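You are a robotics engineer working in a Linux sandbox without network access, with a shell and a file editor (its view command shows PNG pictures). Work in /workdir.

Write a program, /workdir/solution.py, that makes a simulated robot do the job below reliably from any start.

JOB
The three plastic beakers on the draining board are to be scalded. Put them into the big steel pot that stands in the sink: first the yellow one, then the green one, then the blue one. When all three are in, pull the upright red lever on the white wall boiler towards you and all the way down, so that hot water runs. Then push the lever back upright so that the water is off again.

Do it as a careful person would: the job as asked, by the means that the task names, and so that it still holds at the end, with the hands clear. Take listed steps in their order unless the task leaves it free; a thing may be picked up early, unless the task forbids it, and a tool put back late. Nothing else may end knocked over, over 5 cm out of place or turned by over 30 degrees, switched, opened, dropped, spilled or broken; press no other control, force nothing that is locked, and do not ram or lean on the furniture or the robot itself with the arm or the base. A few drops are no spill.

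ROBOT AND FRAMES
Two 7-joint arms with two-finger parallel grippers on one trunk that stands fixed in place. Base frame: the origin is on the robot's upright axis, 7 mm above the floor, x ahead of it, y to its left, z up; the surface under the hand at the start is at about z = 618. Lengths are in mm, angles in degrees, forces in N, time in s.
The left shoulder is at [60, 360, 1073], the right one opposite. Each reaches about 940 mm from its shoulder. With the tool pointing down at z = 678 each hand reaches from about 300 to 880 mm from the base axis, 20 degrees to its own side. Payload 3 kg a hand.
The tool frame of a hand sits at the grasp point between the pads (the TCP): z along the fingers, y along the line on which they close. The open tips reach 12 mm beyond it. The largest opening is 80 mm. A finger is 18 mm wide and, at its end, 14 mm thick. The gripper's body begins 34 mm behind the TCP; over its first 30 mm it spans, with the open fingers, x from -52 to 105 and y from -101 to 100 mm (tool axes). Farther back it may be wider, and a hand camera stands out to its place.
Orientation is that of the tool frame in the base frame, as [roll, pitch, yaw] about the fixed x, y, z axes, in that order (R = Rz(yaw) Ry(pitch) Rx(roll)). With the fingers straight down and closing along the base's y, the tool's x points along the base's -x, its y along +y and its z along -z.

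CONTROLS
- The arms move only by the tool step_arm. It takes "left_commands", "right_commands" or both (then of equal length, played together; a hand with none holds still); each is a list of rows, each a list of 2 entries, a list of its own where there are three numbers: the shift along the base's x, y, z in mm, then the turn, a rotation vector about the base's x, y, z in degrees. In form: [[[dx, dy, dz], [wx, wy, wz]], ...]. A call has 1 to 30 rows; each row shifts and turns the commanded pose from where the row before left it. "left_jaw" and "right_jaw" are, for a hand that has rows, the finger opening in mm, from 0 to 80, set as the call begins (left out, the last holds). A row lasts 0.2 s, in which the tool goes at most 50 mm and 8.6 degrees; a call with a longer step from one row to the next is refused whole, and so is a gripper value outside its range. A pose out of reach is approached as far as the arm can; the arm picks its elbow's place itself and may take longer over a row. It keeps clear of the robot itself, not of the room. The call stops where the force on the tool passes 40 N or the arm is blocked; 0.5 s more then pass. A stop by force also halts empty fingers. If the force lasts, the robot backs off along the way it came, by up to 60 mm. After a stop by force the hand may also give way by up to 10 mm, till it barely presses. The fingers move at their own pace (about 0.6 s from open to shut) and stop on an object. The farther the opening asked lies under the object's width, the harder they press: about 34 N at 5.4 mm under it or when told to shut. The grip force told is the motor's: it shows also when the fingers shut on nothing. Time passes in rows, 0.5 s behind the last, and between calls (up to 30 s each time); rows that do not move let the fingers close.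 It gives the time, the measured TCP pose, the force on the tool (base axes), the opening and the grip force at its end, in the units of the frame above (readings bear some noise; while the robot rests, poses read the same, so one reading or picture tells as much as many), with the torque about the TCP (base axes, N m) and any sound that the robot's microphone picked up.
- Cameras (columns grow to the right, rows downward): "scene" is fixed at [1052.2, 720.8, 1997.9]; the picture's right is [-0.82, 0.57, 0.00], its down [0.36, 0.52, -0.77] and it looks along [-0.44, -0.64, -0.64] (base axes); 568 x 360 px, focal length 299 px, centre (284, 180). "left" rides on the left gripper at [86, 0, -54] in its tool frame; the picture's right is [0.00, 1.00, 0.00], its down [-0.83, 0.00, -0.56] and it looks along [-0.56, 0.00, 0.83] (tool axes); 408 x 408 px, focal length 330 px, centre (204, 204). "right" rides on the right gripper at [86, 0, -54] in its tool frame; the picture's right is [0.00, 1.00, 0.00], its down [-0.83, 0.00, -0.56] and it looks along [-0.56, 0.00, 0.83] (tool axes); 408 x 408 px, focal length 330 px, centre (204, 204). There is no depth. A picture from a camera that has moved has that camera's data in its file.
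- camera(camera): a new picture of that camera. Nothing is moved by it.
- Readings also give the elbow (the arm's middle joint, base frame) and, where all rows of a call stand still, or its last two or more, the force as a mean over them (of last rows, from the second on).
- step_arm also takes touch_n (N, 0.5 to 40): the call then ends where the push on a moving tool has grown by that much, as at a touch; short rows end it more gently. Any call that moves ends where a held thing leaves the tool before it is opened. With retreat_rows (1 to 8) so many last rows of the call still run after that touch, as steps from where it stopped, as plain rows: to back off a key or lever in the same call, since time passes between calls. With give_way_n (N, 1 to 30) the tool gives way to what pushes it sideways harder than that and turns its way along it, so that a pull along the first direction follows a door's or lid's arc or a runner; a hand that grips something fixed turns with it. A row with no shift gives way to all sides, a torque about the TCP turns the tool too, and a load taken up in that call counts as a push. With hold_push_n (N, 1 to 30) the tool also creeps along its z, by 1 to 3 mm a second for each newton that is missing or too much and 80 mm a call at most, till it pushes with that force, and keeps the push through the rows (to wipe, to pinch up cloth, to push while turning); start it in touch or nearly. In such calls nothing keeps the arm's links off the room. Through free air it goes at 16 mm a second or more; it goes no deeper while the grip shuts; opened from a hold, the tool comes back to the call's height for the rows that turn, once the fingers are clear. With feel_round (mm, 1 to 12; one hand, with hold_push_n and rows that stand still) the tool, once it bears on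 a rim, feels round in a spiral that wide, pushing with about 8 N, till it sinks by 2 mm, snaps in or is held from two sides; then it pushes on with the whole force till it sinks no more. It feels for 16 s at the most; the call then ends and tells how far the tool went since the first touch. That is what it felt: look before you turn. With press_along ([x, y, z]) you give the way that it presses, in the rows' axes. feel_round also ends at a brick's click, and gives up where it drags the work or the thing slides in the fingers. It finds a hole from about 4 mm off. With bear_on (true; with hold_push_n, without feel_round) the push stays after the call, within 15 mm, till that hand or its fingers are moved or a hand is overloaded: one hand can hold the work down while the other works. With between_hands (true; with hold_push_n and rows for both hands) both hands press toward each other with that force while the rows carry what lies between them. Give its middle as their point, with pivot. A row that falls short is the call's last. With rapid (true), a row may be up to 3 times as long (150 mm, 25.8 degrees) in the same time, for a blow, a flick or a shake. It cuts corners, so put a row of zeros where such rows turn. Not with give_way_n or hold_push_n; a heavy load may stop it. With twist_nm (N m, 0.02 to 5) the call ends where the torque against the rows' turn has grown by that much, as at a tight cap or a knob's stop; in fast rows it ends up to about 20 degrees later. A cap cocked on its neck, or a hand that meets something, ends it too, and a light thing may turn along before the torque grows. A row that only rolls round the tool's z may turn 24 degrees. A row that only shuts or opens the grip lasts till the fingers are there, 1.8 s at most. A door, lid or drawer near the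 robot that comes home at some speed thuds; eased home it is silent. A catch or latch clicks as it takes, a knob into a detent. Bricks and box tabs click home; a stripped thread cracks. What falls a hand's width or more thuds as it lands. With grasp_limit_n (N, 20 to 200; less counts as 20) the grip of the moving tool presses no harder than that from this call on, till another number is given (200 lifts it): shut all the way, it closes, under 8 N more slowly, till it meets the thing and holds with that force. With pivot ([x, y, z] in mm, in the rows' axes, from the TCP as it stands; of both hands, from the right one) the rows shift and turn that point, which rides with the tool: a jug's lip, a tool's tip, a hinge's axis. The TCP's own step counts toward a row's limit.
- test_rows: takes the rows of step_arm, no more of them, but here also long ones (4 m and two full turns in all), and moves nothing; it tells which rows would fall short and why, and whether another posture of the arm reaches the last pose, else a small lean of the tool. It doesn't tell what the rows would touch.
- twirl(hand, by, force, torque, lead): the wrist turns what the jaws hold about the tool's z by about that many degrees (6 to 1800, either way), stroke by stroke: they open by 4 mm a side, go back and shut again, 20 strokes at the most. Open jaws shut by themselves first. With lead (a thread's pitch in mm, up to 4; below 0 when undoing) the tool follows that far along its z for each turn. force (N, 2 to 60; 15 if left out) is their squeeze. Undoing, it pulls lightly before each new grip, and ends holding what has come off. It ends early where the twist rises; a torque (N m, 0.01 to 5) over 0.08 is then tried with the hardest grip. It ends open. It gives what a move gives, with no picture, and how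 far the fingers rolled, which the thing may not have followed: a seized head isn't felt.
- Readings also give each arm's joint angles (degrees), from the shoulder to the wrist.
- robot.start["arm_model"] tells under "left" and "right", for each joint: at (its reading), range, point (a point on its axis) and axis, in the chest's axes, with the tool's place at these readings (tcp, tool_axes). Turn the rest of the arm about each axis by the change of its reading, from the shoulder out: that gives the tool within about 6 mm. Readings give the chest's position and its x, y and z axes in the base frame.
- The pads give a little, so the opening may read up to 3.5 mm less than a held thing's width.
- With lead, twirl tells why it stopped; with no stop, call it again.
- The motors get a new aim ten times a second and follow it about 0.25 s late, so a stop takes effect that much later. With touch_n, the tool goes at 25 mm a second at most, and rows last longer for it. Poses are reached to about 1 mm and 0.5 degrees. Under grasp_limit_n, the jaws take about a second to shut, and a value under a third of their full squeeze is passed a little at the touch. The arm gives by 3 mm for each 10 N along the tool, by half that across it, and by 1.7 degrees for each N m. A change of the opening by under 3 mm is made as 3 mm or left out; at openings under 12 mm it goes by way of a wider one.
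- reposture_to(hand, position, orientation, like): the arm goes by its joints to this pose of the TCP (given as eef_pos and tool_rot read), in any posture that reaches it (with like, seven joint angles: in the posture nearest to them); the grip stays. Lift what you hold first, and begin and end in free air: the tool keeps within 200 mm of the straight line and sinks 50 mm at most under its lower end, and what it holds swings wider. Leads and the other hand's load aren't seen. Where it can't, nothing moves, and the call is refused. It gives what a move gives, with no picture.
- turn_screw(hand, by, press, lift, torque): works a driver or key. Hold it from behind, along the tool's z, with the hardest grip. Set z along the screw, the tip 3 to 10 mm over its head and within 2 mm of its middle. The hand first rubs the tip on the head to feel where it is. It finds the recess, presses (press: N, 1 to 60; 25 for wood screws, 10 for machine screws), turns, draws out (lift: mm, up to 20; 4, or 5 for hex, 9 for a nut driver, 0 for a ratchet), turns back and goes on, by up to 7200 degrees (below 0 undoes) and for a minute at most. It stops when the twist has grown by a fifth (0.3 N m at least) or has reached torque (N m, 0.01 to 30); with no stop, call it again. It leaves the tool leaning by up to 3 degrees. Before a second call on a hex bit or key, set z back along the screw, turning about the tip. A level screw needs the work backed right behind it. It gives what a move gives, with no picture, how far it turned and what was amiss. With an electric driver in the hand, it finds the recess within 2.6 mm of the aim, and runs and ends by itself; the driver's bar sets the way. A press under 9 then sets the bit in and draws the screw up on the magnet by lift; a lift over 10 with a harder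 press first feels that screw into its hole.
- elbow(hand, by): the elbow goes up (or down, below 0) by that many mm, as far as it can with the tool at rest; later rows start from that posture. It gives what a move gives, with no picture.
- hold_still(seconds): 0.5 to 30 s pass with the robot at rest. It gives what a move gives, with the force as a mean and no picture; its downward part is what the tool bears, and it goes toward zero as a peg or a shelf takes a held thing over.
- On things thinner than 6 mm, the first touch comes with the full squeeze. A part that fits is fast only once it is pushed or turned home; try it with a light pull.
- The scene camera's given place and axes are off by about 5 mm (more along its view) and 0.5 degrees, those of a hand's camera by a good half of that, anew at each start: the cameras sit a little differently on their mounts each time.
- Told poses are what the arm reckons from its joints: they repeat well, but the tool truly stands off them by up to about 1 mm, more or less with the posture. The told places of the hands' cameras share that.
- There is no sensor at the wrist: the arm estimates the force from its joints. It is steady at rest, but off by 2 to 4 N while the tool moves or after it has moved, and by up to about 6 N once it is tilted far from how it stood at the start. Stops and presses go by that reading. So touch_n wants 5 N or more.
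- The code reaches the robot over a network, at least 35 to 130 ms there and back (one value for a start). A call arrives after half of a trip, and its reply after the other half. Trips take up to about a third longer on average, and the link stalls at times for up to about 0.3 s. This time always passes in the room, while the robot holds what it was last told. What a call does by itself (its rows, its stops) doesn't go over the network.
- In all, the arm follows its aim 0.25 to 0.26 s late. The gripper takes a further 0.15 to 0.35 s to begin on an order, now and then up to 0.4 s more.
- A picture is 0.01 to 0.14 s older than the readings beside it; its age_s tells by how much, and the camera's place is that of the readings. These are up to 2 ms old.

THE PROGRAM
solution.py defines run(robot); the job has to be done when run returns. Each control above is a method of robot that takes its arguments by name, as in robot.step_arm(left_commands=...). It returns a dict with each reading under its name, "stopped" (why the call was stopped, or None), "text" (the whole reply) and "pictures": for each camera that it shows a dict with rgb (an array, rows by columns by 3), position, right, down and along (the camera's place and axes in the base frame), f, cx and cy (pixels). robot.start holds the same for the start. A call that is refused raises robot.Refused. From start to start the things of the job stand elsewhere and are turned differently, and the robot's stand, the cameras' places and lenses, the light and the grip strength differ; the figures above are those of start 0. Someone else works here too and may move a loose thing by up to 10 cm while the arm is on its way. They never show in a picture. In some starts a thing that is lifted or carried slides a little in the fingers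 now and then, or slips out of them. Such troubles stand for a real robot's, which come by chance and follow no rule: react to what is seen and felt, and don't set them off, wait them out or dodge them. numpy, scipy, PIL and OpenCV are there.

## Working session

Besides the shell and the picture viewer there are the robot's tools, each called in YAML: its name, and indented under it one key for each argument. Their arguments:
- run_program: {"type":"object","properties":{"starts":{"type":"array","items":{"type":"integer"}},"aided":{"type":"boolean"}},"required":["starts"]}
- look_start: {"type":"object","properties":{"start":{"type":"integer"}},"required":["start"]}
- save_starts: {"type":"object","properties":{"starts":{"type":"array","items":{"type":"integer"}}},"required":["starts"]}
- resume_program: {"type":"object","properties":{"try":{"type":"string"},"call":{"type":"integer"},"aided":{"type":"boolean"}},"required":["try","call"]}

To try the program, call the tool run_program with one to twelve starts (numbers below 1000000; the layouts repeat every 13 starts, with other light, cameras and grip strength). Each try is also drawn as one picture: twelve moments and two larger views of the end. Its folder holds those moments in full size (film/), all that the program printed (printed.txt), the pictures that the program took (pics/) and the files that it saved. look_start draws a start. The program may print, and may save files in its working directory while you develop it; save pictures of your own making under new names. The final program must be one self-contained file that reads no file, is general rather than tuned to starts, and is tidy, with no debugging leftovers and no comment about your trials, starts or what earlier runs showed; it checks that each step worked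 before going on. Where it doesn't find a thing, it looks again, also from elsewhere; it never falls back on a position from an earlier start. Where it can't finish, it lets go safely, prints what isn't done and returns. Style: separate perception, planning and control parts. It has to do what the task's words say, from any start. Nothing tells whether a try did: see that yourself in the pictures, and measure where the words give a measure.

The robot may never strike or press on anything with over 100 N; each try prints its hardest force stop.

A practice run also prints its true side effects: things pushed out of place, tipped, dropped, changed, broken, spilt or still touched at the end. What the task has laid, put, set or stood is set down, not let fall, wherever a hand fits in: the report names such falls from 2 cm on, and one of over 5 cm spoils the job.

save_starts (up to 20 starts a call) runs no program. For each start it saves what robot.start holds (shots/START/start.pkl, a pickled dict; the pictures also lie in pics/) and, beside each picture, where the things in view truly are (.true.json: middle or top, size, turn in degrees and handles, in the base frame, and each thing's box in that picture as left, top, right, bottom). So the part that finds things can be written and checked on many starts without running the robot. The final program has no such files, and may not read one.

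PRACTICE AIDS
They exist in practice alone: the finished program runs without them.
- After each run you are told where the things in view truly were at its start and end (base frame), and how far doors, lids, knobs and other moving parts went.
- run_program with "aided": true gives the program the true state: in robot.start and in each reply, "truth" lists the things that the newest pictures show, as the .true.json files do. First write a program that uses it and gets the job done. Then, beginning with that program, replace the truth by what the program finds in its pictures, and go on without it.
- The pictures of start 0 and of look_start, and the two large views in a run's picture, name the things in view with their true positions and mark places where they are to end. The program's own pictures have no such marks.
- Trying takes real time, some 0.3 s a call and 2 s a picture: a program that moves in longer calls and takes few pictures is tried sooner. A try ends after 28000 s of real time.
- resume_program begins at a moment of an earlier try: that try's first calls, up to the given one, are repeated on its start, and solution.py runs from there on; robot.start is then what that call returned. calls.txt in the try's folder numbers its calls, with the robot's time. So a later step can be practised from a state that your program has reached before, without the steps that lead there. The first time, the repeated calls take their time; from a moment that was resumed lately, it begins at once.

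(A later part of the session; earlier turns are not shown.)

```bash
cd /workdir && cat src/60_job.py
```

```text
# ======================================================================================
# The job
# ======================================================================================

ATTEMPTS = 6
BEAKER_VIEWS = (340, 400, 460, 540), (52, 45, 60, 38)       # distances and slopes, the best first
WIDE_VIEWS = (520, 460, 600), (52, 45, 60, 38)


class Job:
    """The steps of the job, each checked before the next begins."""

    def __init__(self, robot):
        self.robot = robot
        self.hands = {name: Hand(robot, name) for name in HANDS}
        self.room = None
        self.worker = None              # the hand that reaches into the pot
        self.busy = None                # the hand that is out of its rest
        self.hold = None                # of the beaker in the busy hand
        self.taken_from = None          # where that beaker stood
        self.paper_free = set()         # the beakers known to have no paper on them
        self.pot_drawn = False
        self.water_ran = False

    # ---- getting about

    def room_for(self, hand):
        """The room with the other arm where it is now."""
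        other = next(h for h in self.hands.values() if h is not hand)
        return replace(self.room, other_arm=other.arm.keep_out(other.q))

    def nearest_hand(self, point):
        return min(self.hands.values(), key=lambda hand: length(hand.arm.shoulder - point))

    def use(self, hand):
        """Only one hand at a time leaves its rest."""
        if self.busy not in (None, hand):
            self.rest(self.busy)
        self.busy = hand

    def rest(self, hand):
        self.busy = hand
        self.travel(hand, plan_rest(hand.arm, self.room))
        self.busy = None

    def way_to(self, hand, goal):
        carried, floor = finger_balls(hand.width), -np.inf
        if self.hold:
            carried, floor = np.r_[carried, beaker_balls(self.hold)], min(hand.pos[2], goal.pos[2]) - 10
        return plan_path(hand.arm, self.room_for(hand), hand.q, hand.pos, goal, carried, floor)

    def travel(self, hand, goal, by_rest=True):
        """Go to a stance by a clear way, if need be by way of the arm's rest."""
        self.use(hand)
        path = self.way_to(hand, goal)
        if path is None: log("   no path", hand.name, np.degrees(hand.q), np.degrees(goal.q))  #DBG
        if path is None and by_rest:
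            self.travel(hand, plan_rest(hand.arm, self.room), by_rest=False)
            path = self.way_to(hand, goal)
        if path is None:
            raise Trouble("there is no clear way for the arm")
        if not hand.follow(*path, CARRYING if self.hold else FREE) or length(hand.pos - goal.pos) > 12:
            raise Trouble("the arm was stopped on its way")
        hand.set_elbow()

    def look_at(self, hand, target, distances, slopes, headings=None):
        """A list with the picture of the target, or an empty one if the hand can't get a view of it."""
        self.use(hand)
        if headings is None:
            headings = bearing(target - hand.arm.shoulder) + np.array([0, 25, -25, 50, -50, 80, -80])
        hand.set_opening(80)
        for stance in plan_views(hand.arm, self.room_for(hand), hand.q, target, distances, slopes, headings)[:8]:
            if self.way_to(hand, stance):
                self.travel(hand, stance)
                return [hand.look()]
        log("   no view", hand.name, target)  #DBG
        return []

    # ---- finding things

    def find_the_workplace(self):
        """Find the pot and the sink, if need be by turning the hands' cameras round where they are."""
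        views = [View(self.robot.start["pictures"]["scene"])] + [hand.first_view for hand in self.hands.values()]
        for spin in (45, -90, 130, None):
            found = find_pot_and_sink(views)
            sink = found and face_the_wall(views, found[1])
            if sink:
                break
            if spin is None:
                raise Trouble("the sink with the pot is not to be seen")
            for hand in self.hands.values():
                hand.move(hand.pos, turn(spin * UP) @ hand.rot, FREE)
                views.append(hand.look())
        beakers = {colour: find_beaker(views, colour, sink) for colour in ORDER}
        self.room = Room(sink, found[0], {colour: b for colour, b in beakers.items() if b})
        self.worker = self.nearest_hand(self.room.pot)
        log("first", self.worker.name, self.room.pot, sink, {c: b.foot for c, b in self.room.beakers.items()})  #DBG
        for hand in self.hands.values():
            self.rest(hand)
        self.survey_sink()

    def survey_sink(self):
        """Measure the pot and the sink from two sides."""
        rim, views = self.room.pot + POT_DEPTH * UP, []
        toward = bearing(rim - self.worker.arm.shoulder)
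        for side in (-1, 1):
            headings = toward + side * np.array([30, 15, 0])
            views += self.look_at(self.worker, rim, (420, 370, 470), (52, 45, 60), headings)
        pot = self.locate_pot(views, 4)
        sink = fit_sink(views, self.room.sink, pot[2] - POT_FLOOR)[0]
        for beaker in self.room.beakers.values():
            beaker.foot[2] = sink.origin[2]
        self.room = replace(self.room, sink=sink, pot=pot)
        log("survey", pot, sink)  #DBG

    def locate_pot(self, views, height_spread=0.3):
        pot = find_pot_near(views, self.room.pot, height_spread) if views else None
        log("   pot", pot)  #DBG
        if pot is None:
            raise Trouble("the pot is not to be seen")
        return pot

    def look_into_pot(self, wanted=()):
        """Measure the pot and the beakers in it again. Returns the wanted colours that don't show."""
        missing = set(wanted)
        for swerve in (0, 50, -50):
            rim = self.room.pot + POT_DEPTH * UP
            headings = bearing(rim - self.worker.arm.shoulder) + swerve + np.array([0, 25, -25, 50, -50])
            views = self.look_at(self.worker, rim - 40 * UP, (370, 330, 410), (68, 62, 55), headings)
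            self.room.pot = self.locate_pot(views)
            views[0].hide_all_but(pot_outline(self.room.pot)[0])
            found = {colour: find_beaker(views, colour, self.room.sink, anywhere=True) for colour in ORDER}
            found = {colour: b for colour, b in found.items() if b and self.room.in_pot(b)}
            log("   in pot", {c: (b.foot - self.room.pot, b.upright) for c, b in found.items()})  #DBG
            self.room.beakers.update(found)
            missing -= set(found)
            if not missing:
                break
        return missing

    def look_for_beaker(self, colour):
        """Measure a beaker from near by: where it was last seen, else wherever it shows."""
        sink = self.room.sink

        def check(place, choices=BEAKER_VIEWS):
            views = self.look_at(self.nearest_hand(place), place, *choices)
            return views and find_beaker(views, colour, sink, anywhere=True)

        def hints():
            yield self.room.beakers.get(colour)
            yield find_beaker([View(self.robot.camera(camera="scene")["pictures"]["scene"])], colour, sink, True)
            yield Beaker(self.room.pot)
            for along in (350, 750, 0, 1000):
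                yield check(sink.to_base([-140, along, 0]), WIDE_VIEWS)

        for hint in hints():
            if hint and self.room.in_pot(hint) and not self.look_into_pot([colour]):
                return self.room.beakers[colour]
            beaker = hint and check(hint.middle)
            if beaker and length(beaker.middle - hint.middle) > 70:
                self.room.beakers[colour] = beaker
                beaker = check(beaker.middle)
            if beaker:
                log("found", colour, beaker.middle, beaker.upright)  #DBG
                self.room.beakers[colour] = beaker
                return beaker
        raise Trouble(f"the {colour} beaker is not to be seen")

    def see_again(self, views, colour):
        """Measure a beaker on the board anew. Returns how far its mouth is from where it was thought to be."""
        before = self.room.beakers[colour]
        seen = views and ((before.upright and find_beaker(views, colour, self.room.sink))
                          or confirm_beaker(views, colour, before))
        if not seen:
            raise Trouble(f"the {colour} beaker is no longer where it was")
        self.room.beakers[colour] = seen
        log("   again", seen.middle, "shift", seen.mouth - before.mouth)  #DBG
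        return seen.mouth - before.mouth

    # ---- paper at a beaker

    def free_from_paper(self, colour):
        """Paper that touches a beaker's foot may have caught on it and would be carried into the pot."""
        sink, foot = self.room.sink, self.room.beakers[colour].foot
        hand = self.nearest_hand(foot)

        def find_paper():
            if length(self.see_again(views[-1:], colour)) > 15:
                raise Trouble(f"the {colour} beaker doesn't keep still")
            hide_beakers(views[-1], self.room.beakers.values())
            beaker = self.room.beakers[colour]
            heading, support = find_scrap(views, beaker, self.room.without(colour).beakers.values(), sink)
            log("   paper", heading - sink.heading, support)  #DBG
            grip = support > 0.35 and plan_scrap_grip(hand.arm, self.room_for(hand), beaker, heading)
            return grip, np.array([level(heading), UP]), support

        headings = sink.heading + np.array([90, 70, 110, 55, 40, -90, -65, -40, 0])
        views = self.look_at(hand, foot + 60 * level(sink.heading), (340, 390, 300, 460), (60, 52, 68), headings)
        views = views or self.look_at(hand, foot, *BEAKER_VIEWS)
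        grip, axes, _ = find_paper()
        if grip:
            self.travel(hand, stance_at(hand.arm, grip.pos + SCRAP_WAY_BACK[0] @ axes, grip.rot))
            views.append(hand.look())
            grip, axes, support = find_paper()
            if grip and support > 0.52:
                self.unhook(hand, grip, axes)
                self.paper_free.add(colour)
                self.see_again([hand.look()], colour)
        self.paper_free.add(colour)

    @staticmethod
    def unhook(hand, grip, axes):
        """Slide the paper up and off the beaker's wall, and lay it back just clear of the beaker."""
        above = grip.pos + SCRAP_WAY_BACK[0] @ axes
        for _ in range(3):
            hand.set_opening(SCRAP_OPENING)
            hand.follow([above, grip.pos + 30 * UP], grip.rot, NEAR)
            hand.feel_toward(grip.pos, grip.rot)
            hand.set_opening(0)
            for way, speed in ((SCRAP_WAY_OUT, FEELING), (SCRAP_WAY_BACK, NEAR)):
                lifted = hand.pinches
                for pos in grip.pos + way @ axes:
                    if hand.pinches and not hand.move(pos, grip.rot, speed):
                        hand.move(pos, grip.rot, speed)
            log("   unhooked", lifted, hand.width)  #DBG
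            hand.set_opening(80)
            hand.move(above, grip.rot)
            if lifted:
                return
        raise Trouble("the paper at a beaker can't be taken hold of")

    # ---- handling the beakers

    def pick_up(self, hand, colour, hold, like):
        """Take the beaker by its wall and lift it, following it if it has been moved."""
        self.use(hand)
        hand.set_opening(80)
        for _ in range(4):
            beaker = self.room.beakers[colour]
            grip = plan_grip(hand.arm, self.room_for(hand).without(colour), hold, beaker, like)
            if not grip:
                raise Trouble(f"the {colour} beaker is out of reach")
            self.travel(hand, stance_at(hand.arm, grip.pos + approach_offset(grip.rot, beaker), grip.rot))
            shift = self.see_again([hand.look()], colour)
            if length(shift) < 8:
                break
        else:
            raise Trouble(f"the {colour} beaker doesn't keep still")
        ready = hand.pos + shift
        hand.set_opening(PICK_OPENING)
        if hand.move(ready, grip.rot) and hand.feel_toward(grip.pos + shift, grip.rot):
            hand.set_opening(0)
        if not hand.pinches:
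            hand.set_opening(PICK_OPENING)
            hand.move(ready)
            raise Trouble(f"the fingers missed the {colour} beaker")
        self.hold, self.taken_from = hold, self.room.beakers.pop(colour)
        hand.move(hand.pos + LIFT * UP)
        log("   lifted", hand.name, hand.width, hand.force, np.degrees(hand.q))  #DBG
        if not hand.pinches:
            self.room.beakers[colour] = self.taken_from
            hand.move(ready)
            raise Trouble(f"the {colour} beaker has slipped out of the fingers")

    def check_hold(self, hand, colour):
        """See how the beaker hangs in the fingers. Returns the picture without the beaker."""
        view = hand.look()
        expected = Beaker(hand.pos + hand.rot @ self.hold.foot, hand.rot @ self.hold.axis)
        seen = fit_held_beaker(view, colour, expected) if hand.pinches else None
        if not seen:
            raise Trouble(f"the {colour} beaker has slipped in the fingers")
        was = self.hold  #DBG
        self.hold = Beaker((seen.foot - hand.pos) @ hand.rot, seen.axis @ hand.rot)
        log("   hold", self.hold.foot - was.foot, np.degrees(self.hold.axis - was.axis), hand.width)  #DBG
        hide_beakers(view, [seen])
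        return view

    def set_down(self, hand, colour, pos, rot, free_height, reach_below, early=14):
        """Go straight down to the pose and on till the beaker stands; open, and go up again.

        A beaker that meets something more than `early` above its place is taken up again.
        """
        start = pos + (hand.pos[2] - pos[2]) * UP
        if hand.follow([start, pos + free_height * UP], rot, NEAR) and hand.feel_toward(pos + 5 * UP, rot):
            hand.move(pos - reach_below * UP, rot, CREEPING, TOUCH - 2)
        log("   down", hand.pos - pos, hand.force, hand.width)  #DBG
        stands = hand.pinches and hand.pos[2] < pos[2] + early
        if stands:
            hand.set_opening(RELEASE_OPENING)
            self.room.beakers[colour] = Beaker(pos + rot @ self.hold.foot)
            self.hold = None
        hand.move(start, rot)
        if not stands:
            raise Trouble(f"the {colour} beaker didn't come down to its place")

    def stand_on_board(self, hand, colour, spot):
        """Carry the held beaker to a place on the board and set it down there."""
        def plan():
            put = plan_grip(hand.arm, self.room_for(hand), self.hold, spot, hand.q)
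            if not put:
                raise Trouble(f"there is no place for the {colour} beaker")
            self.travel(hand, stance_at(hand.arm, put.pos + LIFT * UP, put.rot))
            return put

        plan()
        self.check_hold(hand, colour)
        put = plan()
        self.set_down(hand, colour, put.pos, put.rot, 25, 6)

    def put_back(self, colour):
        """Stand a beaker that is still in the fingers on the board again."""
        if self.hold and self.busy.pinches:
            with suppress(Trouble):
                self.stand_on_board(self.busy, colour, self.taken_from)
                self.look_into_pot()
        self.let_go()

    def let_go(self):
        """Lower a beaker that is still in the fingers onto what is under it."""
        hand = self.busy
        if self.hold and hand.pinches:
            start = hand.pos
            hand.feel_toward(np.r_[start[:2], self.room.pot[2] + BEAKER_HEIGHT - GRIP_DEPTH], hand.rot)
            hand.set_opening(RELEASE_OPENING)
            hand.move(start)
        self.hold = None

    def relay(self, colour, next_hold):
        """Stand the beaker beside the sink, with whichever hand reaches it."""
        if self.busy:
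            self.rest(self.busy)
        arms = {name: hand.arm for name, hand in self.hands.items()}
        rooms = {name: self.room_for(hand).without(colour) for name, hand in self.hands.items()}
        plan = plan_relay(arms, rooms, self.room.beakers[colour], self.worker.name, next_hold)
        if not plan:
            raise Trouble(f"the {colour} beaker is out of reach")
        name, hold, spot = plan
        log("relay", name, hold, self.room.sink.from_base(spot.foot))  #DBG
        self.pick_up(self.hands[name], colour, hold, arms[name].rest)
        self.taken_from = spot
        self.stand_on_board(self.hands[name], colour, spot)

    def stand_in_pot(self, colour, plan, strict):
        """Carry the held beaker over the pot and set it down as planned."""
        hand = self.worker
        self.travel(hand, plan_hover(hand.arm, self.room_for(hand), plan[0], self.hold))
        pot = confirm_pot(self.check_hold(hand, colour), self.room.pot)
        log("   hover pot", pot)  #DBG
        if pot is not None:
            self.room.pot = pot
        elif strict:
            raise Trouble("the pot is no longer where it was")
        room = self.room_for(hand)
        plan, cost = polish_set_downs(hand.arm, room, plan, self.hold)
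        if cost > ROOMY:
            plan, cost = min((plan, cost), plan_set_downs(hand.arm, room, len(plan), self.hold), key=lambda p: p[1])
        down = SetDowns(hand.arm, room, plan[:1], self.hold)
        log("   plan", round(cost, 1), plan[0], "gap", down.gap, np.degrees(down.q[0]))  #DBG
        self.travel(hand, plan_hover(hand.arm, room, plan[0], self.hold))
        self.set_down(hand, colour, down.pos[0], down.rot[0], 120, min(5, down.gap[0]), 14 if strict else 28)

    def draw_pot_nearer(self):
        """Ease the pot a little toward the arm, with the open fingers against the inside of its wall."""
        hand = self.worker
        self.use(hand)
        self.pot_drawn = True
        for swerve in sorted(range(-48, 49, 4), key=abs):
            direction = level(bearing(hand.arm.shoulder - self.room.pot) + swerve)
            dip = plan_pot_pull(hand.arm, self.room_for(hand), direction)
            if dip:
                break
        else:
            return
        log("pull", swerve, dip.cost, dip.rot[:, 2] * 57)  #DBG
        above, before = dip.pos + PULL_DIP * UP, self.room.pot
        self.look_into_pot()
        if length(self.room.pot - before) > 8:
            self.pot_drawn = False
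            raise Trouble("the pot doesn't keep still")
        self.travel(hand, stance_at(hand.arm, above, dip.rot))
        hand.set_opening(PULL_OPENING)
        if hand.feel_toward(dip.pos, dip.rot):
            hand.feel_toward(dip.pos + (PULL_RUN_UP + PULL_DISTANCE) * direction, dip.rot, 3 * TOUCH)
            log("   pulled", hand.pos - dip.pos, hand.force)  #DBG
            hand.move(hand.pos - PULL_RUN_UP * direction, dip.rot)
        hand.move(above, dip.rot)
        self.look_into_pot()

    def plan_places(self, colour):
        """Set-downs for this beaker and the ones after it."""
        count = len(ORDER) - ORDER.index(colour)
        plan, cost = plan_set_downs(self.worker.arm, self.room.without(colour), count)
        log("plan", round(cost, 1), plan[0])  #DBG
        if cost > ROOMY and count == len(ORDER) and not self.pot_drawn:
            self.draw_pot_nearer()
            return self.plan_places(colour)
        return plan

    def bring_to_pot(self, colour, strict):
        """One attempt at a beaker. Returns whether it is then seen in the pot.

        Unless strict, paper is left alone, a poor view of the pot from above it is put up with,
        and the beaker may be released a little higher.
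        """
        beaker = self.look_for_beaker(colour)
        if self.room.in_pot(beaker):
            return True
        plan = self.plan_places(colour)
        if strict and beaker.upright and colour not in self.paper_free:
            self.free_from_paper(colour)
        arm, room = self.worker.arm, self.room.without(colour)
        hold, like = pinch_hold(*plan[0, 6:]), SetDowns(arm, room, plan[:1]).q[0]
        if not (beaker.upright and plan_grip(arm, room, hold, self.room.beakers[colour], like)):
            self.relay(colour, hold)
        self.pick_up(self.worker, colour, hold, like)
        self.stand_in_pot(colour, plan, strict)
        return not self.look_into_pot([colour])

    def put_into_pot(self, colour):
        trouble = Trouble(f"the {colour} beaker doesn't show in the pot")
        for attempt in range(ATTEMPTS):
            try:
                if self.bring_to_pot(colour, strict=attempt < ATTEMPTS / 2):
                    return
            except Trouble as error:
                log("TROUBLE", error)  #DBG
                trouble = error
                self.put_back(colour)
        raise trouble

    def check_pot(self):
        """Make sure that all the beakers are still in the pot."""
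        missing = self.look_into_pot(ORDER)
        for colour in ORDER:
            if colour in missing:
                self.put_into_pot(colour)

    # ---- the lever

    def look_at_lever(self, hand, guess, spread):
        target, views = guess.pivot + 30 * UP, []
        for swerves in ((30, 20, 10, 45), (-30, -20, -10, -45), (0, 10, -10), (55, -55)):
            views += self.look_at(hand, target, (230, 280, 330), (5, 20, 35), guess.heading + np.array(swerves))
            lever = len(views) > 1 and fit_lever(views, guess, spread)
            if lever:
                log("lever", lever)  #DBG
                return lever
        raise Trouble("the red lever is not to be seen")

    @staticmethod
    def swing_lever(hand, lever, rot, end):
        """Lead the pinched lever to one end of its travel. Returns whether its stop was felt there."""
        def lead(angle, speed):
            angles = np.linspace(lever.angle_of(hand.aim[0]), angle, 12)[1:]
            return hand.follow(*lever_poses(lever, rot, angles), speed, loaded=True)

        def still_to_go():
            return way * (end - lever.angle_of(hand.pos))

        way = 1 if end else -1
        if still_to_go() > 6:
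            lead(end - 6 * way, FEELING)
        log("   lever", lever.angle_of(hand.aim[0]), lever.angle_of(hand.pos), hand.force, hand.width, truth(hand, "boiler tap", "now"))  #DBG
        firm = max(length(hand.force) + 6, 20)
        for angle in end + way * np.arange(-3, 20, 1.5):
            before = still_to_go()
            free = lead(angle, CREEPING / 3)
            if not free or length(hand.force) > 33 or (length(hand.force) > firm and before - still_to_go() < 0.7):
                break
        log("   lever", angle, lever.angle_of(hand.pos), hand.force, hand.width, truth(hand, "boiler tap", "now"))  #DBG
        return still_to_go() < 6 and hand.width > LEVER_WIDTH / 2

    def work_lever(self, hand, lever):
        """Pinch the lever, pull it down unless that is done, push it upright, and let go."""
        grip = plan_lever_grip(hand.arm, self.room_for(hand), lever)
        if not grip:
            lever = replace(lever, grip=LEVER_SHORT_GRIP)
            grip = plan_lever_grip(hand.arm, self.room_for(hand), lever)
        if not grip:
            raise Trouble("the red lever is out of reach")
        back = -LEVER_APPROACH * grip.rot[:, 2]
        self.travel(hand, stance_at(hand.arm, grip.pos + back, grip.rot))
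        hand.set_opening(LEVER_OPENING)
        if hand.feel_toward(grip.pos, grip.rot):
            hand.set_opening(0)
        if abs(hand.width - LEVER_WIDTH) < 7:
            self.water_ran = self.water_ran or self.swing_lever(hand, lever, grip.rot, LEVER_TRAVEL)
            self.swing_lever(hand, lever, grip.rot, 0)
        hand.set_opening(LEVER_OPENING)
        hand.move(hand.pos + back)

    def run_the_water(self):
        sink = self.room.sink
        guess = Lever(sink.to_base(TAP_IN_SINK), sink.heading, 0.0)
        hand = self.nearest_hand(guess.pivot)
        lever = self.look_at_lever(hand, guess, 15)
        for _ in range(ATTEMPTS):
            self.work_lever(hand, lever)
            lever = self.look_at_lever(hand, lever, 2)
            if self.water_ran and lever.angle < 4:
                return
        raise Trouble("the lever is not upright" if self.water_ran else "the lever didn't go all the way down")

    # ---- the end

    def finish(self):
        self.let_go()
        if self.busy:
            self.rest(self.busy)


def run(robot):
    job = Job(robot)
    steps = [("finding the sink and the pot", job.find_the_workplace)]
    steps += [(f"putting the {colour} beaker into the pot", partial(job.put_into_pot, colour)) for colour in ORDER]
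    steps += [("checking the pot", job.check_pot), ("turning the water on and off", job.run_the_water)]
    for part in (steps, [("drawing the hands back", job.finish)]):
        for index, (_, step) in enumerate(part):
            try:
                step()
            except (Trouble, robot.Refused) as error:
                print(f"Not done, as {error}:", "; ".join(name for name, _ in part[index:]))
                break
    print("." * 0 + "\n" * 3000)  #DBG
```

```bash
cd /workdir && cat src/20_see.py
```

```text
# ======================================================================================
# Perception
# ======================================================================================

def ramp(x, zero, one):
    return np.clip((x - zero) / (one - zero), 0, 1)


def climb(score, start, spread, rounds=10, batch=160):
    """Maximise a score of many parameter rows near a start. Returns the best row and its score."""
    rng = np.random.default_rng(0)
    mean, cov = np.asarray(start, float), np.diag(np.square(spread))
    best, best_score = mean, -np.inf
    for _ in range(rounds):
        rows = np.r_[[mean, best], rng.multivariate_normal(mean, cov, batch)]
        scores = score(rows)
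        elite = rows[np.argsort(-scores)[:batch // 8]]
        best, best_score = elite[0], scores.max()
        cov = 0.15 * cov + 0.85 * (elite - mean).T @ (elite - mean) / len(elite)
        mean = elite.mean(0)
    return best, best_score


class View:
    """One picture with its camera. A hand's picture also knows the tool's pose and opening."""

    def __init__(self, picture, tool=None, opening=None, mount_error=(0, 0, 0)):
        self.rgb = np.asarray(picture["rgb"], np.float32)
        self.axes = np.array([picture["right"], picture["down"], picture["along"]], float)
        self.told_position = np.array(picture["position"], float)
        self.focal, self.centre = picture["f"], complex(picture["cx"] - 0.5, picture["cy"] - 0.5)
        self.tool, self.opening = tool, opening
        self._maps = {}
        self.set_mount_error(mount_error)

    def set_mount_error(self, error):
        """Shift the camera in its own axes, and leave the fingers out of the picture."""
        self.position = self.told_position + np.asarray(error) @ self.axes
        self.free = np.ones(self.rgb.shape[:2], np.float32)
        if self.tool is not None:
            pos, rot = self.tool
            for side in (-1, 1):
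                corners = [(x, side * (self.opening / 2 + y), z) for x in (-11, 11)
                           for y, z in ((-2, 13), (16, 13), (-2, -6), (8, -30), (30, -30))]
                self.hide(pos + np.array(corners) @ rot.T)

    def cover(self, corners):
        """A mask of the convex shape that the corners span in the picture."""
        pixels = self.project(corners)
        hull = cv2.convexHull(np.c_[pixels.real, pixels.imag].round().astype(np.int32))
        return cv2.fillConvexPoly(np.zeros_like(self.free), hull, 1)

    def hide(self, corners):
        self.free *= 1 - self.cover(corners)

    def hide_all_but(self, corners):
        self.free *= self.cover(corners)

    def project(self, points):
        """Pixels as complex numbers, column + i row."""
        local = (points - self.position) @ self.axes.T
        return self.centre + self.focal * (local[..., 0] + 1j * local[..., 1]) / np.maximum(local[..., 2], 1)

    def on_level(self, pixels, height):
        """Where the rays through the pixels meet a level plane."""
        slope = (pixels - self.centre) / self.focal
        rays = np.stack([slope.real, slope.imag, np.ones(slope.shape)], -1) @ self.axes
        return self.position + rays * (height - self.position[2]) / np.minimum(rays[..., 2:], -1e-3)

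    @staticmethod
    def sample(image, pixels):
        return ndimage.map_coordinates(image, [pixels.imag, pixels.real], order=1)

    def sees(self, points):
        return self.sample(self.free, self.project(points))

    def edges(self, blur):
        """Edge strength from 0 to 1, with twice the gradient's direction as the complex angle."""
        if "edges" not in self._maps:
            light = np.log(self.rgb + 30)
            dx, dy = (ndimage.gaussian_filter(light, (1, 1, 0), order) for order in ((0, 1, 0), (1, 0, 0)))
            doubled = (dx + 1j * dy) ** 2
            self._maps["edges"] = doubled.mean(2) / (np.abs(doubled).mean(2) + 0.04 ** 2)
        if blur not in self._maps:
            gain = np.hypot(1.7, blur) / np.hypot(1.7, 1)
            self._maps[blur] = gain * ndimage.gaussian_filter(self._maps["edges"], blur)
        return self._maps[blur]

    def colour(self, name):
        """How much each pixel has this colour, from 0 to 1."""
        if name not in self._maps:
            smooth = cv2.GaussianBlur(self.rgb, (0, 0), 0.7)
            hue, saturation, value = cv2.split(cv2.cvtColor(smooth, cv2.COLOR_RGB2HSV))
            saturation = saturation * value / (value + 2)
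            purer_than_card = np.clip((57 - hue) / 25 - 0.5 * ramp(value, 190, 230), 0.2, 0.8)
            middle, width, least = {"yellow": (50, 17, purer_than_card), "green": (138, 38, 0.45),
                                    "blue": (226, 22, 0.7 - 0.25 * ramp(value, 60, 150)),
                                    "red": (357, 16, 0.45)}[name]
            off = np.abs((hue - middle + 180) % 360 - 180)
            self._maps[name] = ramp(off, width + 4, width - 2) * ramp(saturation, least - 0.1, least + 0.1)
        return self._maps[name]

    def edge_support(self, points, tangents, blur, with_fingers=False):
        """How well edges in the picture follow each of the outlines."""
        pixels = self.project(points)
        along = self.project(points + tangents) - pixels
        agreement = -(self.sample(self.edges(blur), pixels) * np.exp(-2j * np.angle(along))).real
        return (agreement if with_fingers else agreement * self.sample(self.free, pixels)).mean(-1)

    def colour_support(self, name, points, outward, margin):
        """How well each outline has the colour just inside it and not just outside."""
        inner, outer = self.project(points - margin * outward), self.project(points + margin * outward)
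        seen = self.sample(self.free, inner) * self.sample(self.free, outer)
        return (seen * (self.sample(self.colour(name), inner) - self.sample(self.colour(name), outer))).mean(-1)


def along_segments(segments, count):
    """Evenly spread points on line segments, and the segments' directions there."""
    start, end = np.asarray(segments, float).transpose(1, 0, 2)[:, :, None]
    points = start + np.linspace(0.1, 0.9, count)[:, None] * (end - start)
    return points.reshape(-1, 3), np.repeat(unit(end - start), count, 1).reshape(-1, 3)


# ---- the hand cameras' true places

FINGER_EDGES = np.array([
    [(9, 14, 10.6), (9, 0, 10.5)], [(9, 14.1, 10.6), (9, 14.1, -4)], [(9, 9.2, 10.5), (9, 9.4, -4.5)],
    [(9, 8, -4.8), (9, 0, -4.7)], [(9, 8.1, -4.8), (-9, 8.3, -4.8)], [(-9, 8.3, -4.8), (-9, 0, -4.7)],
    [(-9, 8.3, -4.8), (-9.5, 11.5, -10.3)]])


def find_mount_error(views):
    """How far a hand camera sits from its told place, from where the fingers show in its pictures."""
    outlines = []
    for view in views:
        edges = FINGER_EDGES + [0, view.opening / 2, 0]
        points, tangents = along_segments(np.r_[edges, edges * [1, -1, 1]], 7)
        pos, rot = view.tool
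        outlines.append((view, pos + points @ rot.T + view.position - view.told_position, tangents @ rot.T))

    def score(errors, blur):
        support = [view.edge_support(points - (errors @ view.axes)[:, None], tangents, blur, True)
                   for view, points, tangents in outlines]
        return np.mean(support, 0) - 2e-4 * length(errors) ** 2

    grid = combinations(*[np.arange(-9, 9.1, 1)] * 3).T
    return climb(lambda errors: score(errors, 1), grid[score(grid, 2).argmax()], [0.6] * 3, 5, 80)[0]


# ---- the pot and the sink

def pot_outline(pots):
    """The inner and outer edge of the rim."""
    angles = np.arange(0, 360, 3.0)
    radii = POT_RIM + np.resize([-2.3, 2.3], len(angles))
    return pots[..., None, :] + POT_DEPTH * UP + radii[:, None] * level(angles), level(angles + 90)


def sink_outline(origins, headings):
    straight = SINK_HALF - SINK_CORNER
    angles = np.arange(7.5, 90, 15)
    points = np.r_[[(SINK_HALF, y, 0) for y in np.linspace(-straight, straight, 20)],
                   [straight, straight, 0] + SINK_CORNER * level(angles)]
    tangents = level(np.r_[np.zeros(20), angles] + 90)
    rots = turn((headings[:, None] + [0, 90, 180, 270]).reshape(-1, 1) * UP).transpose(0, 2, 1)
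    shape = (len(headings), -1, 3)
    return origins[:, None] + (points @ rots).reshape(shape), (tangents @ rots).reshape(shape)


def pot_support(views, pots, blur):
    return sum(view.edge_support(*pot_outline(pots), blur) for view in views)


def sink_support(views, rows, height, blur):
    """Support for sinks given as rows of x, y and heading."""
    outline = sink_outline(np.c_[rows[:, :2], np.full(len(rows), height)], rows[:, 2])
    return sum(view.edge_support(*outline, blur) for view in views)


def pot_candidates(views, centre, reach, count):
    """The likeliest places of the pot on the level of the centre and within reach of it."""
    xs, ys = (np.arange(-r, r + 1, 7.0) for r in reach)
    grid = centre + combinations(xs, ys, [0]).T
    scores = np.concatenate([pot_support(views, part, 3) for part in np.array_split(grid, len(xs))])
    peaks = np.flatnonzero(scores == ndimage.maximum_filter(scores.reshape(len(xs), -1), 9).ravel())
    return grid[peaks[np.argsort(-scores[peaks])[:count]]]


def rim_is_clear(views, pot, least):
    """Whether enough of the pot's rim is in view, and is an edge where it is."""
    seen = sum(view.sees(pot_outline(pot)[0]).mean() for view in views)
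    return seen > 0.15 and pot_support(views, pot, 1) > least * seen


def fit_pot(views, guess, spread):
    def score(pots, blur):
        return pot_support(views, pots, blur) - 0.002 * ((pots[:, 2] - guess[2]) / spread[2]) ** 2

    pot = climb(lambda pots: score(pots, 3), guess, spread, 6)[0]
    return climb(lambda pots: score(pots, 1), pot, np.minimum(spread, 2), 6)[0]


def find_pot_near(views, known, height_spread):
    """The pot within a hand's width of its last known place; None if it doesn't show."""
    guesses = [known, *pot_candidates(views, known, (120, 120), 2)]
    pots = [fit_pot(views, guess, [4, 4, height_spread]) for guess in guesses]
    return max((pot for pot in pots if rim_is_clear(views, pot, 0.4)),
               key=lambda pot: pot_support(views, pot, 1), default=None)


def confirm_pot(view, known):
    """The pot's place improved by a picture of a part of its rim; None if it is not at that place."""
    def score(pots):
        return pot_support([view], pots, 1) - 0.0003 * length(pots - known) ** 2

    pot = climb(score, known, [3, 3, 1e-3], 5)[0]
    return (pot + known) / 2 if length(pot - known) < 9 and rim_is_clear([view], pot, 0.5) else None


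def fit_sink(views, guess, height):
    row = np.r_[guess.origin[:2], guess.heading]
    for blur, spread in ((3, [8, 8, 2]), (2, [3, 3, 0.7])):
        row, support = climb(lambda rows, b=blur: sink_support(views, rows, height, b), row, spread, 5)
    return Sink(np.r_[row[:2], height], row[2]), support


def find_pot_and_sink(views):
    """Search all that the arms reach for the pot with the sink round it.

    The sink's heading is only known up to a quarter turn. Returns None if they don't show.
    """
    best, best_support = None, 0.03
    centre = np.array([600, 0, WORKTOP_HEIGHT + POT_FLOOR])
    for guess in pot_candidates(views, centre, (500, 1050), 6):
        pot = fit_pot(views, guess, [5, 5, 3])
        height = pot[2] - POT_FLOOR
        offsets = np.arange(-120, 121, 12.0)
        rows = combinations(offsets + pot[0], offsets + pot[1], np.arange(0, 90, 4.0)).T
        row = rows[sink_support(views, rows, height, 3).argmax()]
        sink, support = fit_sink(views, Sink(np.r_[row[:2], height], row[2]), height)
        support *= pot_support(views, pot, 1)
        if support > best_support:
            best, best_support = (pot, sink), support
    return best


def face_the_wall(views, sink):
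    """Of the sink's four headings, the one with the robot in front and the beakers on the board."""
    def evidence(option):
        if option.from_base(np.zeros(3))[0] > -SINK_HALF:
            return 0
        return sum(fit_resting_beaker(views, colour, sink.origin[2], False, option.on_board)[1]
                   for colour in ORDER)

    options = [Sink(sink.origin, (sink.heading + quarter + 180) % 360 - 180) for quarter in (0, 90, 180, 270)]
    scores = [evidence(option) for option in options]
    return options[int(np.argmax(scores))] if max(scores) > sorted(scores)[-2] + 0.25 else None


# ---- the beakers

def across(axis, toward):
    """Two unit vectors square to the axis, the first as near the given direction as may be."""
    first = unit(toward - (toward * axis).sum(-1, keepdims=True) * axis)
    return first, np.cross(axis, first)


def cone_outline(eye, foot, axis, height, foot_radius, top_radius, count=12):
    """Points, tangents and outward directions of the silhouettes of blunt cones."""
    near, side = across(axis, eye - foot)
    eye_height, eye_radius = ((eye - foot) * axis).sum(-1), ((eye - foot) * near).sum(-1)
    widening = (top_radius - foot_radius) / height
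    limb = np.arccos(np.clip((foot_radius + widening * eye_height) / (eye_radius + 1e-6), -1, 1))[:, None]
    run = (np.arange(count) + 0.5) / count
    near_arc, far_arc = limb * (2 * run - 1), np.pi + (np.pi - limb) * (2 * run - 1)
    foot_arc = np.where(eye_height[:, None] > 0, near_arc, far_arc)
    top_arc = np.where(eye_height[:, None] < height, near_arc, far_arc)
    rim_only = limb < 0.8
    rim = np.pi + (np.pi - limb) * np.linspace(-1, 1, 4 * count)
    angles = np.where(rim_only, rim, np.c_[foot_arc, top_arc, limb + 0 * run, -limb + 0 * run])[..., None]
    heights = height * np.where(rim_only, 1, np.r_[0 * run, 0 * run + 1, run, run])[..., None]
    radial = np.cos(angles) * near[:, None] + np.sin(angles) * side[:, None]
    points = foot[:, None] + heights * axis[:, None] + (foot_radius + widening * heights) * radial
    on_arc = (rim_only | (np.arange(4 * count) < 2 * count))[..., None]
    tangents = np.where(on_arc, np.cross(axis[:, None], radial), axis[:, None] + widening * radial)
    outward = unit(np.cross(tangents, points - eye))
    from_middle = points - (foot + height / 2 * axis)[:, None]
    return points, tangents, outward * np.sign((outward * from_middle).sum(-1, keepdims=True))


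def beaker_outline(view, feet, axes):
    return cone_outline(view.position, feet, np.broadcast_to(axes, feet.shape),
                        BEAKER_HEIGHT, BEAKER_FOOT, BEAKER_RIM)


def hide_beakers(view, beakers):
    for beaker in beakers:
        if view.sees(np.array([beaker.foot, beaker.middle, beaker.mouth])).any():
            view.hide(beaker_outline(view, beaker.foot[None], beaker.axis)[0][0])


def beaker_support(views, colour, feet, axes, slack, lip_weight=0.2):
    """How well beakers fit the pictures within the slack, for the part of them that is in view.

    The evidence is the silhouette, the near lip and, looking into the mouth, the far edge of the floor.
    """
    support, seen = 0, 0
    angles = np.linspace(-1.3, 1.3, 12)[:, None]
    for view in views:
        points, tangents, outward = beaker_outline(view, feet, axes)
        near, side = across(axes, view.position - feet)
        radial = np.cos(angles) * near[:, None] + np.sin(angles) * side[:, None]
        around = np.cross(axes[:, None], radial)
        lip = (feet + BEAKER_HEIGHT * axes)[:, None] + (BEAKER_RIM - 2) * radial
        floor = (feet + 4 * axes)[:, None] - (BEAKER_FOOT - 2.5) * radial
        looks_in = ramp((unit(view.position - feet) * axes).sum(-1), 0.93, 0.97)
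        pixel = length(feet.mean(0) - view.position) / view.focal
        blur = int(np.clip(round(slack / pixel), 1, 6))
        filled = view.sample(view.colour(colour), view.project(points - 12 * outward)).mean(-1)
        in_view = view.sees(points).mean(-1)
        edges = (0.8 * view.edge_support(points, tangents, blur)
                 + (lip_weight * (1 - looks_in) + 0.15 * looks_in) * view.edge_support(lip, around, blur)
                 + 0.2 * looks_in * view.edge_support(floor, around, blur))
        contrast = view.colour_support(colour, points, outward, min(2 * pixel + 1.5 * slack, 9))
        weight = 1 if view.tool is not None else 0.3
        support += weight * (0.4 * contrast + 0.6 * edges * ramp(filled, 0, 0.6 * in_view + 1e-3))
        seen += weight * in_view
    return support / (0.9 * np.maximum(seen, 0.27) + 0.06)


def resting(rows, height, lying):
    """Feet and axes of beakers at rest on a level, from rows of their middles' x, y and heading."""
    if not lying:
        return np.c_[rows[:, :2], np.full(len(rows), height)], np.tile(UP, (len(rows), 1))
    axes = unit(level(rows[:, 2]) + UP * (BEAKER_RIM - BEAKER_FOOT) / BEAKER_HEIGHT)
    middles = np.c_[rows[:, :2], np.full(len(rows), height + (BEAKER_RIM + BEAKER_FOOT) / 2)]
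    return middles - BEAKER_HEIGHT / 2 * axes, axes


def fit_resting_beaker(views, colour, height, lying, allowed):
    """The best fit, and its support, of a beaker on one level and at allowed places."""
    rng = np.random.default_rng(0)
    middles = []
    for view in views:
        rows, columns = np.nonzero(view.colour(colour) * view.free > 0.6)
        found = view.on_level(columns + 1j * rows, height + (31 if lying else 55))
        middles.append(rng.permutation(found[allowed(found)])[:200 if lying else 700])
    middles = np.concatenate(middles)
    if not len(middles):
        return None, 0
    headings = np.arange(0, 360, 30.0) if lying else [0.0]
    rows = np.array([(x, y, heading) for x, y, _ in middles for heading in headings])

    def score(rows, slack):
        return beaker_support(views, colour, *resting(rows, height, lying), slack)

    start = rows[score(rows, 6).argmax()]
    offsets = np.arange(-40, 41, 4.0)
    rows = start + combinations(offsets, offsets, [-15, 0, 15, 165, 180, 195] if lying else [0]).T
    row = climb(lambda rows: score(rows, 2.5), rows[score(rows, 2.5).argmax()], [2, 2, 6], 3, 64)[0]
    row, support = climb(lambda rows: score(rows, 0.7), row, [1.5, 1.5, 3], 5, 64)
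    feet, axes = resting(row[None], height, lying)
    return Beaker(feet[0], axes[0]), support


BEAKER_SEEN = 0.4


def find_beaker(views, colour, sink, anywhere=False):
    """The beaker standing on the board or, if anywhere, also lying, in the sink or in the pot."""
    places = [(0, False, sink.on_board)]
    if anywhere:
        places += [(POT_FLOOR, False, sink.holds), (0, True, sink.on_board), (POT_FLOOR, True, sink.holds)]
    best, best_support = None, BEAKER_SEEN
    for height, lying, allowed in places:
        beaker, support = fit_resting_beaker(views, colour, sink.origin[2] + height, lying, allowed)
        if support - 0.04 * lying > best_support:
            best, best_support = beaker, support
    return best


def confirm_beaker(views, colour, known):
    """A beaker near its known pose, however it leans or lies; None if it is not there."""
    sideways = np.array(across(known.axis, np.array([1.0, 2.0, 3.0])))

    def beakers(rows):
        axes = turn(rows[:, 3:] @ sideways) @ known.axis
        return known.mouth + rows[:, :3] - BEAKER_HEIGHT * axes, axes

    def score(rows, slack):
        return beaker_support(views, colour, *beakers(rows), slack) - 0.0003 * length(rows[:, 3:]) ** 2

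    row = climb(lambda rows: score(rows, 2.5), np.zeros(5), [7, 7, 4, 5, 5], 6, 240)[0]
    row, support = climb(lambda rows: score(rows, 0.7), row, [1.5, 1.5, 1.5, 3, 3], 7)
    feet, axes = beakers(row[None])
    return Beaker(feet[0], axes[0]) if support > BEAKER_SEEN and length(row[:3]) < 25 else None


def fit_held_beaker(view, colour, expected):
    """The beaker in the fingers, which may have swung and slid between the pads; None if not seen.

    A row holds the swing, the slide along the axis and round the wall, and the pads' give in lean and place.
    """
    pos, rot = view.tool

    def beakers(rows):
        swing, down, aside, lean, give = rows.T[..., None]
        turned = turn(swing * rot[:, 1] + lean * rot[:, 0])
        axes = turned @ expected.axis
        slide = aside * np.cross(axes, rot[:, 1]) - down * axes + give * rot[:, 1]
        return pos + turned @ (expected.foot - pos) + slide, axes

    def score(rows, slack):
        unlikely = length(rows / [200, 100, 40, 25, 15]) ** 2
        return beaker_support([view], colour, *beakers(rows), slack, lip_weight=0.4) - unlikely

    rows = combinations(np.arange(-44, 45, 2), np.arange(-9, 22, 3), np.arange(-6, 7, 2), [0], [0]).T
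    starts = [part[score(part, 2).argmax()] for part in np.array_split(rows, 15)]
    row, support = max((climb(lambda rows: score(rows, 0.7), start, [1.5, 1.5, 1.5, 1, 0.7], 8, 96)
                        for start in starts), key=lambda fit: fit[1])
    feet, axes = beakers(row[None])
    log("   held fit", row, support)  #DBG
    return Beaker(feet[0], axes[0]) if support > BEAKER_SEEN else None


# ---- paper at a beaker's foot

def scrap_support(view, middles, headings):
    """How far each strip has creases along both its halves and is paler than the board on three sides."""
    along, side = level(headings)[:, None], level(headings + 90)[:, None]
    run = np.linspace(-0.3, 0.4, 12)[:, None]
    borders = [(SCRAP_LENGTH * run * along + sign * SCRAP_WIDTH / 2 * side, sign * side) for sign in (-1, 1)]
    borders += [(SCRAP_LENGTH / 2 * along + SCRAP_WIDTH * (run - 0.05) * side, along)]
    light = ndimage.gaussian_filter(np.log(view.rgb.min(2) + 30), 1.5)
    contrasts = []
    for border, outward in borders:
        inner, outer = (view.project(middles[:, None] + 6 * UP + border + way * outward) for way in (-9, 9))
        contrast = np.tanh((view.sample(light, inner) - view.sample(light, outer)) / 0.25)
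        contrasts.append((contrast * view.sample(view.free, inner) * view.sample(view.free, outer)).mean(-1))
    lengthwise, crosswise = combinations(SCRAP_LENGTH * run[:, 0], np.linspace(4, SCRAP_WIDTH / 2, 6))[..., None]
    creases = [view.edge_support(middles[:, None] + 12 * UP + lengthwise * along + sign * crosswise * side, along, 2)
               for sign in (-1, 1)]
    return (0.5 * np.min(contrasts, 0) + 0.5 * np.mean(contrasts, 0)) * ramp(np.min(creases, 0), 0, 0.06)


def fit_scrap(views, beaker, sink):
    """The middle of the likeliest scrap that runs out from the beaker's foot, and its support."""
    def score(rows):
        middles = beaker.foot + rows[:, 1:2] * level(rows[:, 0])
        support = np.mean([scrap_support(view, middles, rows[:, 0] + rows[:, 2]) for view in views], 0)
        has_room = sink.on_board(middles + SCRAP_LENGTH / 2 * level(rows[:, 0])) & (sink.inside_by(middles) < -30)
        return support * has_room - 0.02 * ((rows[:, 1] - touching) / 15) ** 2

    touching = BEAKER_FOOT + SCRAP_LENGTH / 2
    rows = combinations(np.arange(0, 360, 3.0), touching + np.array([-9, 0, 9]), [-8, 0, 8]).T
    row, support = climb(score, rows[score(rows).argmax()], [2, 4, 3], 4, 80)
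    return beaker.foot + row[1] * level(row[0]), support


def find_scrap(views, beaker, neighbours, sink):
    """The bearing of a scrap from the beaker, and its support: none if it suits a neighbour better."""
    middle, support = fit_scrap(views, beaker, sink)
    rivals = [fit_scrap(views, other, sink) for other in neighbours if length(other.foot - middle) < 2 * SCRAP_LENGTH]
    if any(better > support and length(place - middle) < 0.6 * SCRAP_LENGTH for place, better in rivals):
        support = 0
    return bearing(middle - beaker.foot), support


# ---- the lever

@dataclass
class Lever:
    """The lever's pivot, the bearing toward the wall and how far it is pulled from upright."""
    pivot: np.ndarray
    heading: float
    angle: float
    grip: float = 56.0          # how far from the pivot it is taken

    def direction(self, angle):
        angle = np.radians(np.asarray(angle))[..., None]
        return np.cos(angle) * UP - np.sin(angle) * level(self.heading)

    def angle_of(self, point):
        off = point - self.pivot
        return np.degrees(np.arctan2(-off @ level(self.heading), off[2]))


def lever_outline(view, pivots, directions, heading):
    """The silhouettes of the bar and of the cap that it stands on."""
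    width = level(heading + 90)
    thickness = np.cross(width, directions)
    side = across(directions, view.position - pivots)[1]
    half = (7.2 * np.abs(side @ width) + 3.2 * np.abs((side * thickness).sum(-1)) + 1)[:, None] * side
    run = np.linspace(26, LEVER_LENGTH - 3, 10)[:, None]
    flanks = [(pivots + sign * half)[:, None] + run * directions[:, None] for sign in (1, -1)]
    top = (pivots + LEVER_LENGTH * directions)[:, None] + np.linspace(-0.6, 0.6, 10)[:, None] * half[:, None]
    bar = (np.concatenate(flanks + [top], 1), np.repeat(np.stack([directions, directions, side], 1), 10, 1),
           np.repeat(np.stack([side, -side, directions], 1), 10, 1))
    cap = cone_outline(view.position, pivots, directions, 20.0, 16.0, 16.0, 6)
    return [np.concatenate(parts, 1) for parts in zip(bar, cap)]


def fit_lever(views, guess, spread):
    """The lever with its pivot near the guess, at any angle; None if it is not seen there."""
    def score(rows, slack):
        support = 0
        for view in views:
            points, tangents, outward = lever_outline(view, rows[:, :3], guess.direction(rows[:, 3]), guess.heading)
            blur = int(np.clip(round(slack * view.focal / length(guess.pivot - view.position)), 1, 6))
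            support += view.colour_support("red", points, outward, 1 + 1.2 * slack)
            support += view.edge_support(points, tangents, blur)
        return support / (2 * len(views)) - 0.005 * (length(rows[:, :3] - guess.pivot) / spread) ** 2

    offsets = np.linspace(-2.4, 2.4, 9) * spread
    rows = np.r_[guess.pivot, 0] + combinations(offsets, offsets, offsets, np.arange(0, 61, 10)).T
    row = climb(lambda rows: score(rows, 2.5), rows[score(rows, 5).argmax()], [spread / 3] * 3 + [4], 5)[0]
    row, support = climb(lambda rows: score(rows, 0.7), row, [1, 1, 1, 1.5], 7)
    return Lever(row[:3], guess.heading, row[3]) if support > 0.35 else None
```

```bash
cd /workdir && ls; ls runs 2>/dev/null | tail -30; cat dev/sum.sh; cat dev/fake.py
```

```text
dev
pics
runs
shots
solution.py
src
start0
038_start12
038_start9
039_start10
039_start14
039_start15
039_start16
039_start24
039_start9
040_start118433
040_start1300
040_start240764
040_start27041
040_start399911
040_start500000
040_start53002
040_start612345
040_start777777
040_start901234
041_start208750
041_start214926
041_start261642
041_start268826
041_start378935
041_start399453
041_start602020
041_start766901
041_start803121
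041_start913934
041_start961057
041_start988430
#!/bin/bash
# sum.sh RUN : notable log lines
for d in /workdir/runs/$1_start*; do echo "== $(basename $d): plans $(grep -E '^   plan' $d/printed.txt | awk '{printf "%s ",$2}') down $(grep -E '^   down' $d/printed.txt | sed 's/\].*//' | awk '{printf "%s ",$NF}') hold $(grep -E "^   hold" $d/printed.txt | sed 's/\].*//' | awk '{printf "%s ",$NF}') paper $(grep -E "^   paper" $d/printed.txt | awk '{printf "%s ",$3}') shifts $(grep again $d/printed.txt | sed 's/.*shift//' | tr -d '[]' | awk '{d=sqrt($1*$1+$2*$2); if(d>8) printf "%d ",d}')"
grep -E 'TROUBLE|Not done|no path|refused|Traceback|Error|^pull|blocked|left the tool|passed its' $d/printed.txt | cut -c1-150 | head -8; done
"""Kinematic dry run of the job with perfect perception."""
import sys,io,contextlib,time;sys.path.insert(0,'/workdir/dev')
from lib import *;import S1 as S;from S1 import *
import copy
W={}
class FV:
    def __init__(s,p,tool=None,*a): s.tool=tool
    def __getattr__(s,n): return lambda *a,**k:None
S.View=FV;S.find_mount_error=lambda v:np.zeros(3);S.keep=lambda *a:None;S.hide_beakers=lambda *a:None
S.find_pot_and_sink=lambda v:(W['room'].pot.copy(),W['room'].sink);S.face_the_wall=lambda v,s:s
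S.find_beaker=lambda v,c,s,anywhere=False:copy.deepcopy(W['room'].beakers.get(c))
S.find_pot_near=lambda *a:W['room'].pot.copy();S.confirm_pot=lambda v,k:W['room'].pot.copy() if length(k-W['room'].pot)<9 else None;S.fit_sink=lambda v,s,h:(s,1)
S.confirm_beaker=lambda v,c,k:copy.deepcopy(W["room"].beakers.get(c));S.fit_held_beaker=lambda v,c,e:e;S.fit_lever=lambda v,g,s:g
S.find_scrap=lambda v,b,n,s:(s.heading+1,float(length(s.from_base(b.foot)[:2]-[-238,394])<6))
class R:
    class Refused(Exception):pass
    def __init__(s,d):
        s.start=d;s.arms={h:Arm(d,h) for h in HANDS};s.q={h:a.rest.copy() for h,a in s.arms.items()};s.w={h:80 for h in HANDS};s.held={};s.t=0
        s.aim={h:s.arms[h].pose(s.q[h]) for h in HANDS}
    def read(s):
        r=dict(stopped=None,t=s.t)
        for h in HANDS:
            p,m=s.arms[h].pose(s.q[h]);r.update({h+'_eef_pos':p,h+'_tool_rot':Rotation.from_matrix(m).as_euler('xyz',degrees=True),h+'_joint angles':np.degrees(s.q[h]),h+'_gripper_width':s.w[h],h+'_contact_force':np.zeros(3)})
        return r
    def camera(s,camera):return dict(pictures={camera:None})
    def reposture_to(s,hand,position,orientation,like):s.q[hand]=np.radians(like);s.t+=1.5;return s.read()
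    def step_arm(s,**k):
        h='left' if 'left_commands' in k else 'right';a=s.arms[h];room=W['room'];p,m=s.aim[h]
        assert 1<=len(k[h+'_commands'])<=30
        if h+'_jaw' in k:
            j=k[h+'_jaw'];s.w[h]=j
            if j==0:
                s.w[h]=18 if p[2]>1400 else 4
                for c,b in list(room.beakers.items()):
                    if length(b.mouth-p)<45:s.held[h]=(c,Beaker((b.foot-p)@m,b.axis@m));del room.beakers[c]
            elif h in s.held:
                c,b=s.held.pop(h);f=p+m@b.foot;f[2]=room.pot[2] if f[2]<800 else room.sink.origin[2];room.beakers[c]=Beaker(f)
        p0=p
        for d,w in k[h+'_commands']:
            assert length(np.array(d))<=50 and length(np.array(w))<=8.6,(d,w)
            p=p+d;m=turn(w)@m;q=s.q[h][None]
            for _ in range(4):c,miss=a.step(q,p,m);q=np.clip(q+c,a.low,a.high)
            if miss[0]>3:print('MISS',h,miss,np.degrees(q))
            s.q[h]=q[0];s.t+=0.2
        if k.get('touch_n',0)>20:room.pot=room.pot+unit(p-p0)*38
        s.aim[h]=p,m;s.t+=0.8
        return s.read()
def dry(s,change=None):
    d,room=true_room(S,s)
    if change:change(room)
    W['room']=room;r=R(d);o=io.StringIO();t0=time.time()
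    with contextlib.redirect_stdout(o):S.run(r)
    L=[l.strip() for l in o.getvalue().split('\n') if l.strip()]
    keep=[l[:90] if not l.startswith('relay') else 'relay '+l.split()[1]+l[l.index('axis=')+11:] for l in L if l.startswith(('TROUBLE','Not','no p','MISS','pull '))]
    open('/tmp/dry.log','w').write('\n'.join(L))
    print(s,f'{r.t:.0f}s cpu {time.time()-t0:.0f}',[l.split()[1] for l in L if l.startswith('plan') and 'gap' in l],[k[:60] for k in dict.fromkeys(keep)][:4],flush=True)
if __name__=='__main__':
    for s in map(int,sys.argv[1:]):dry(s)
```

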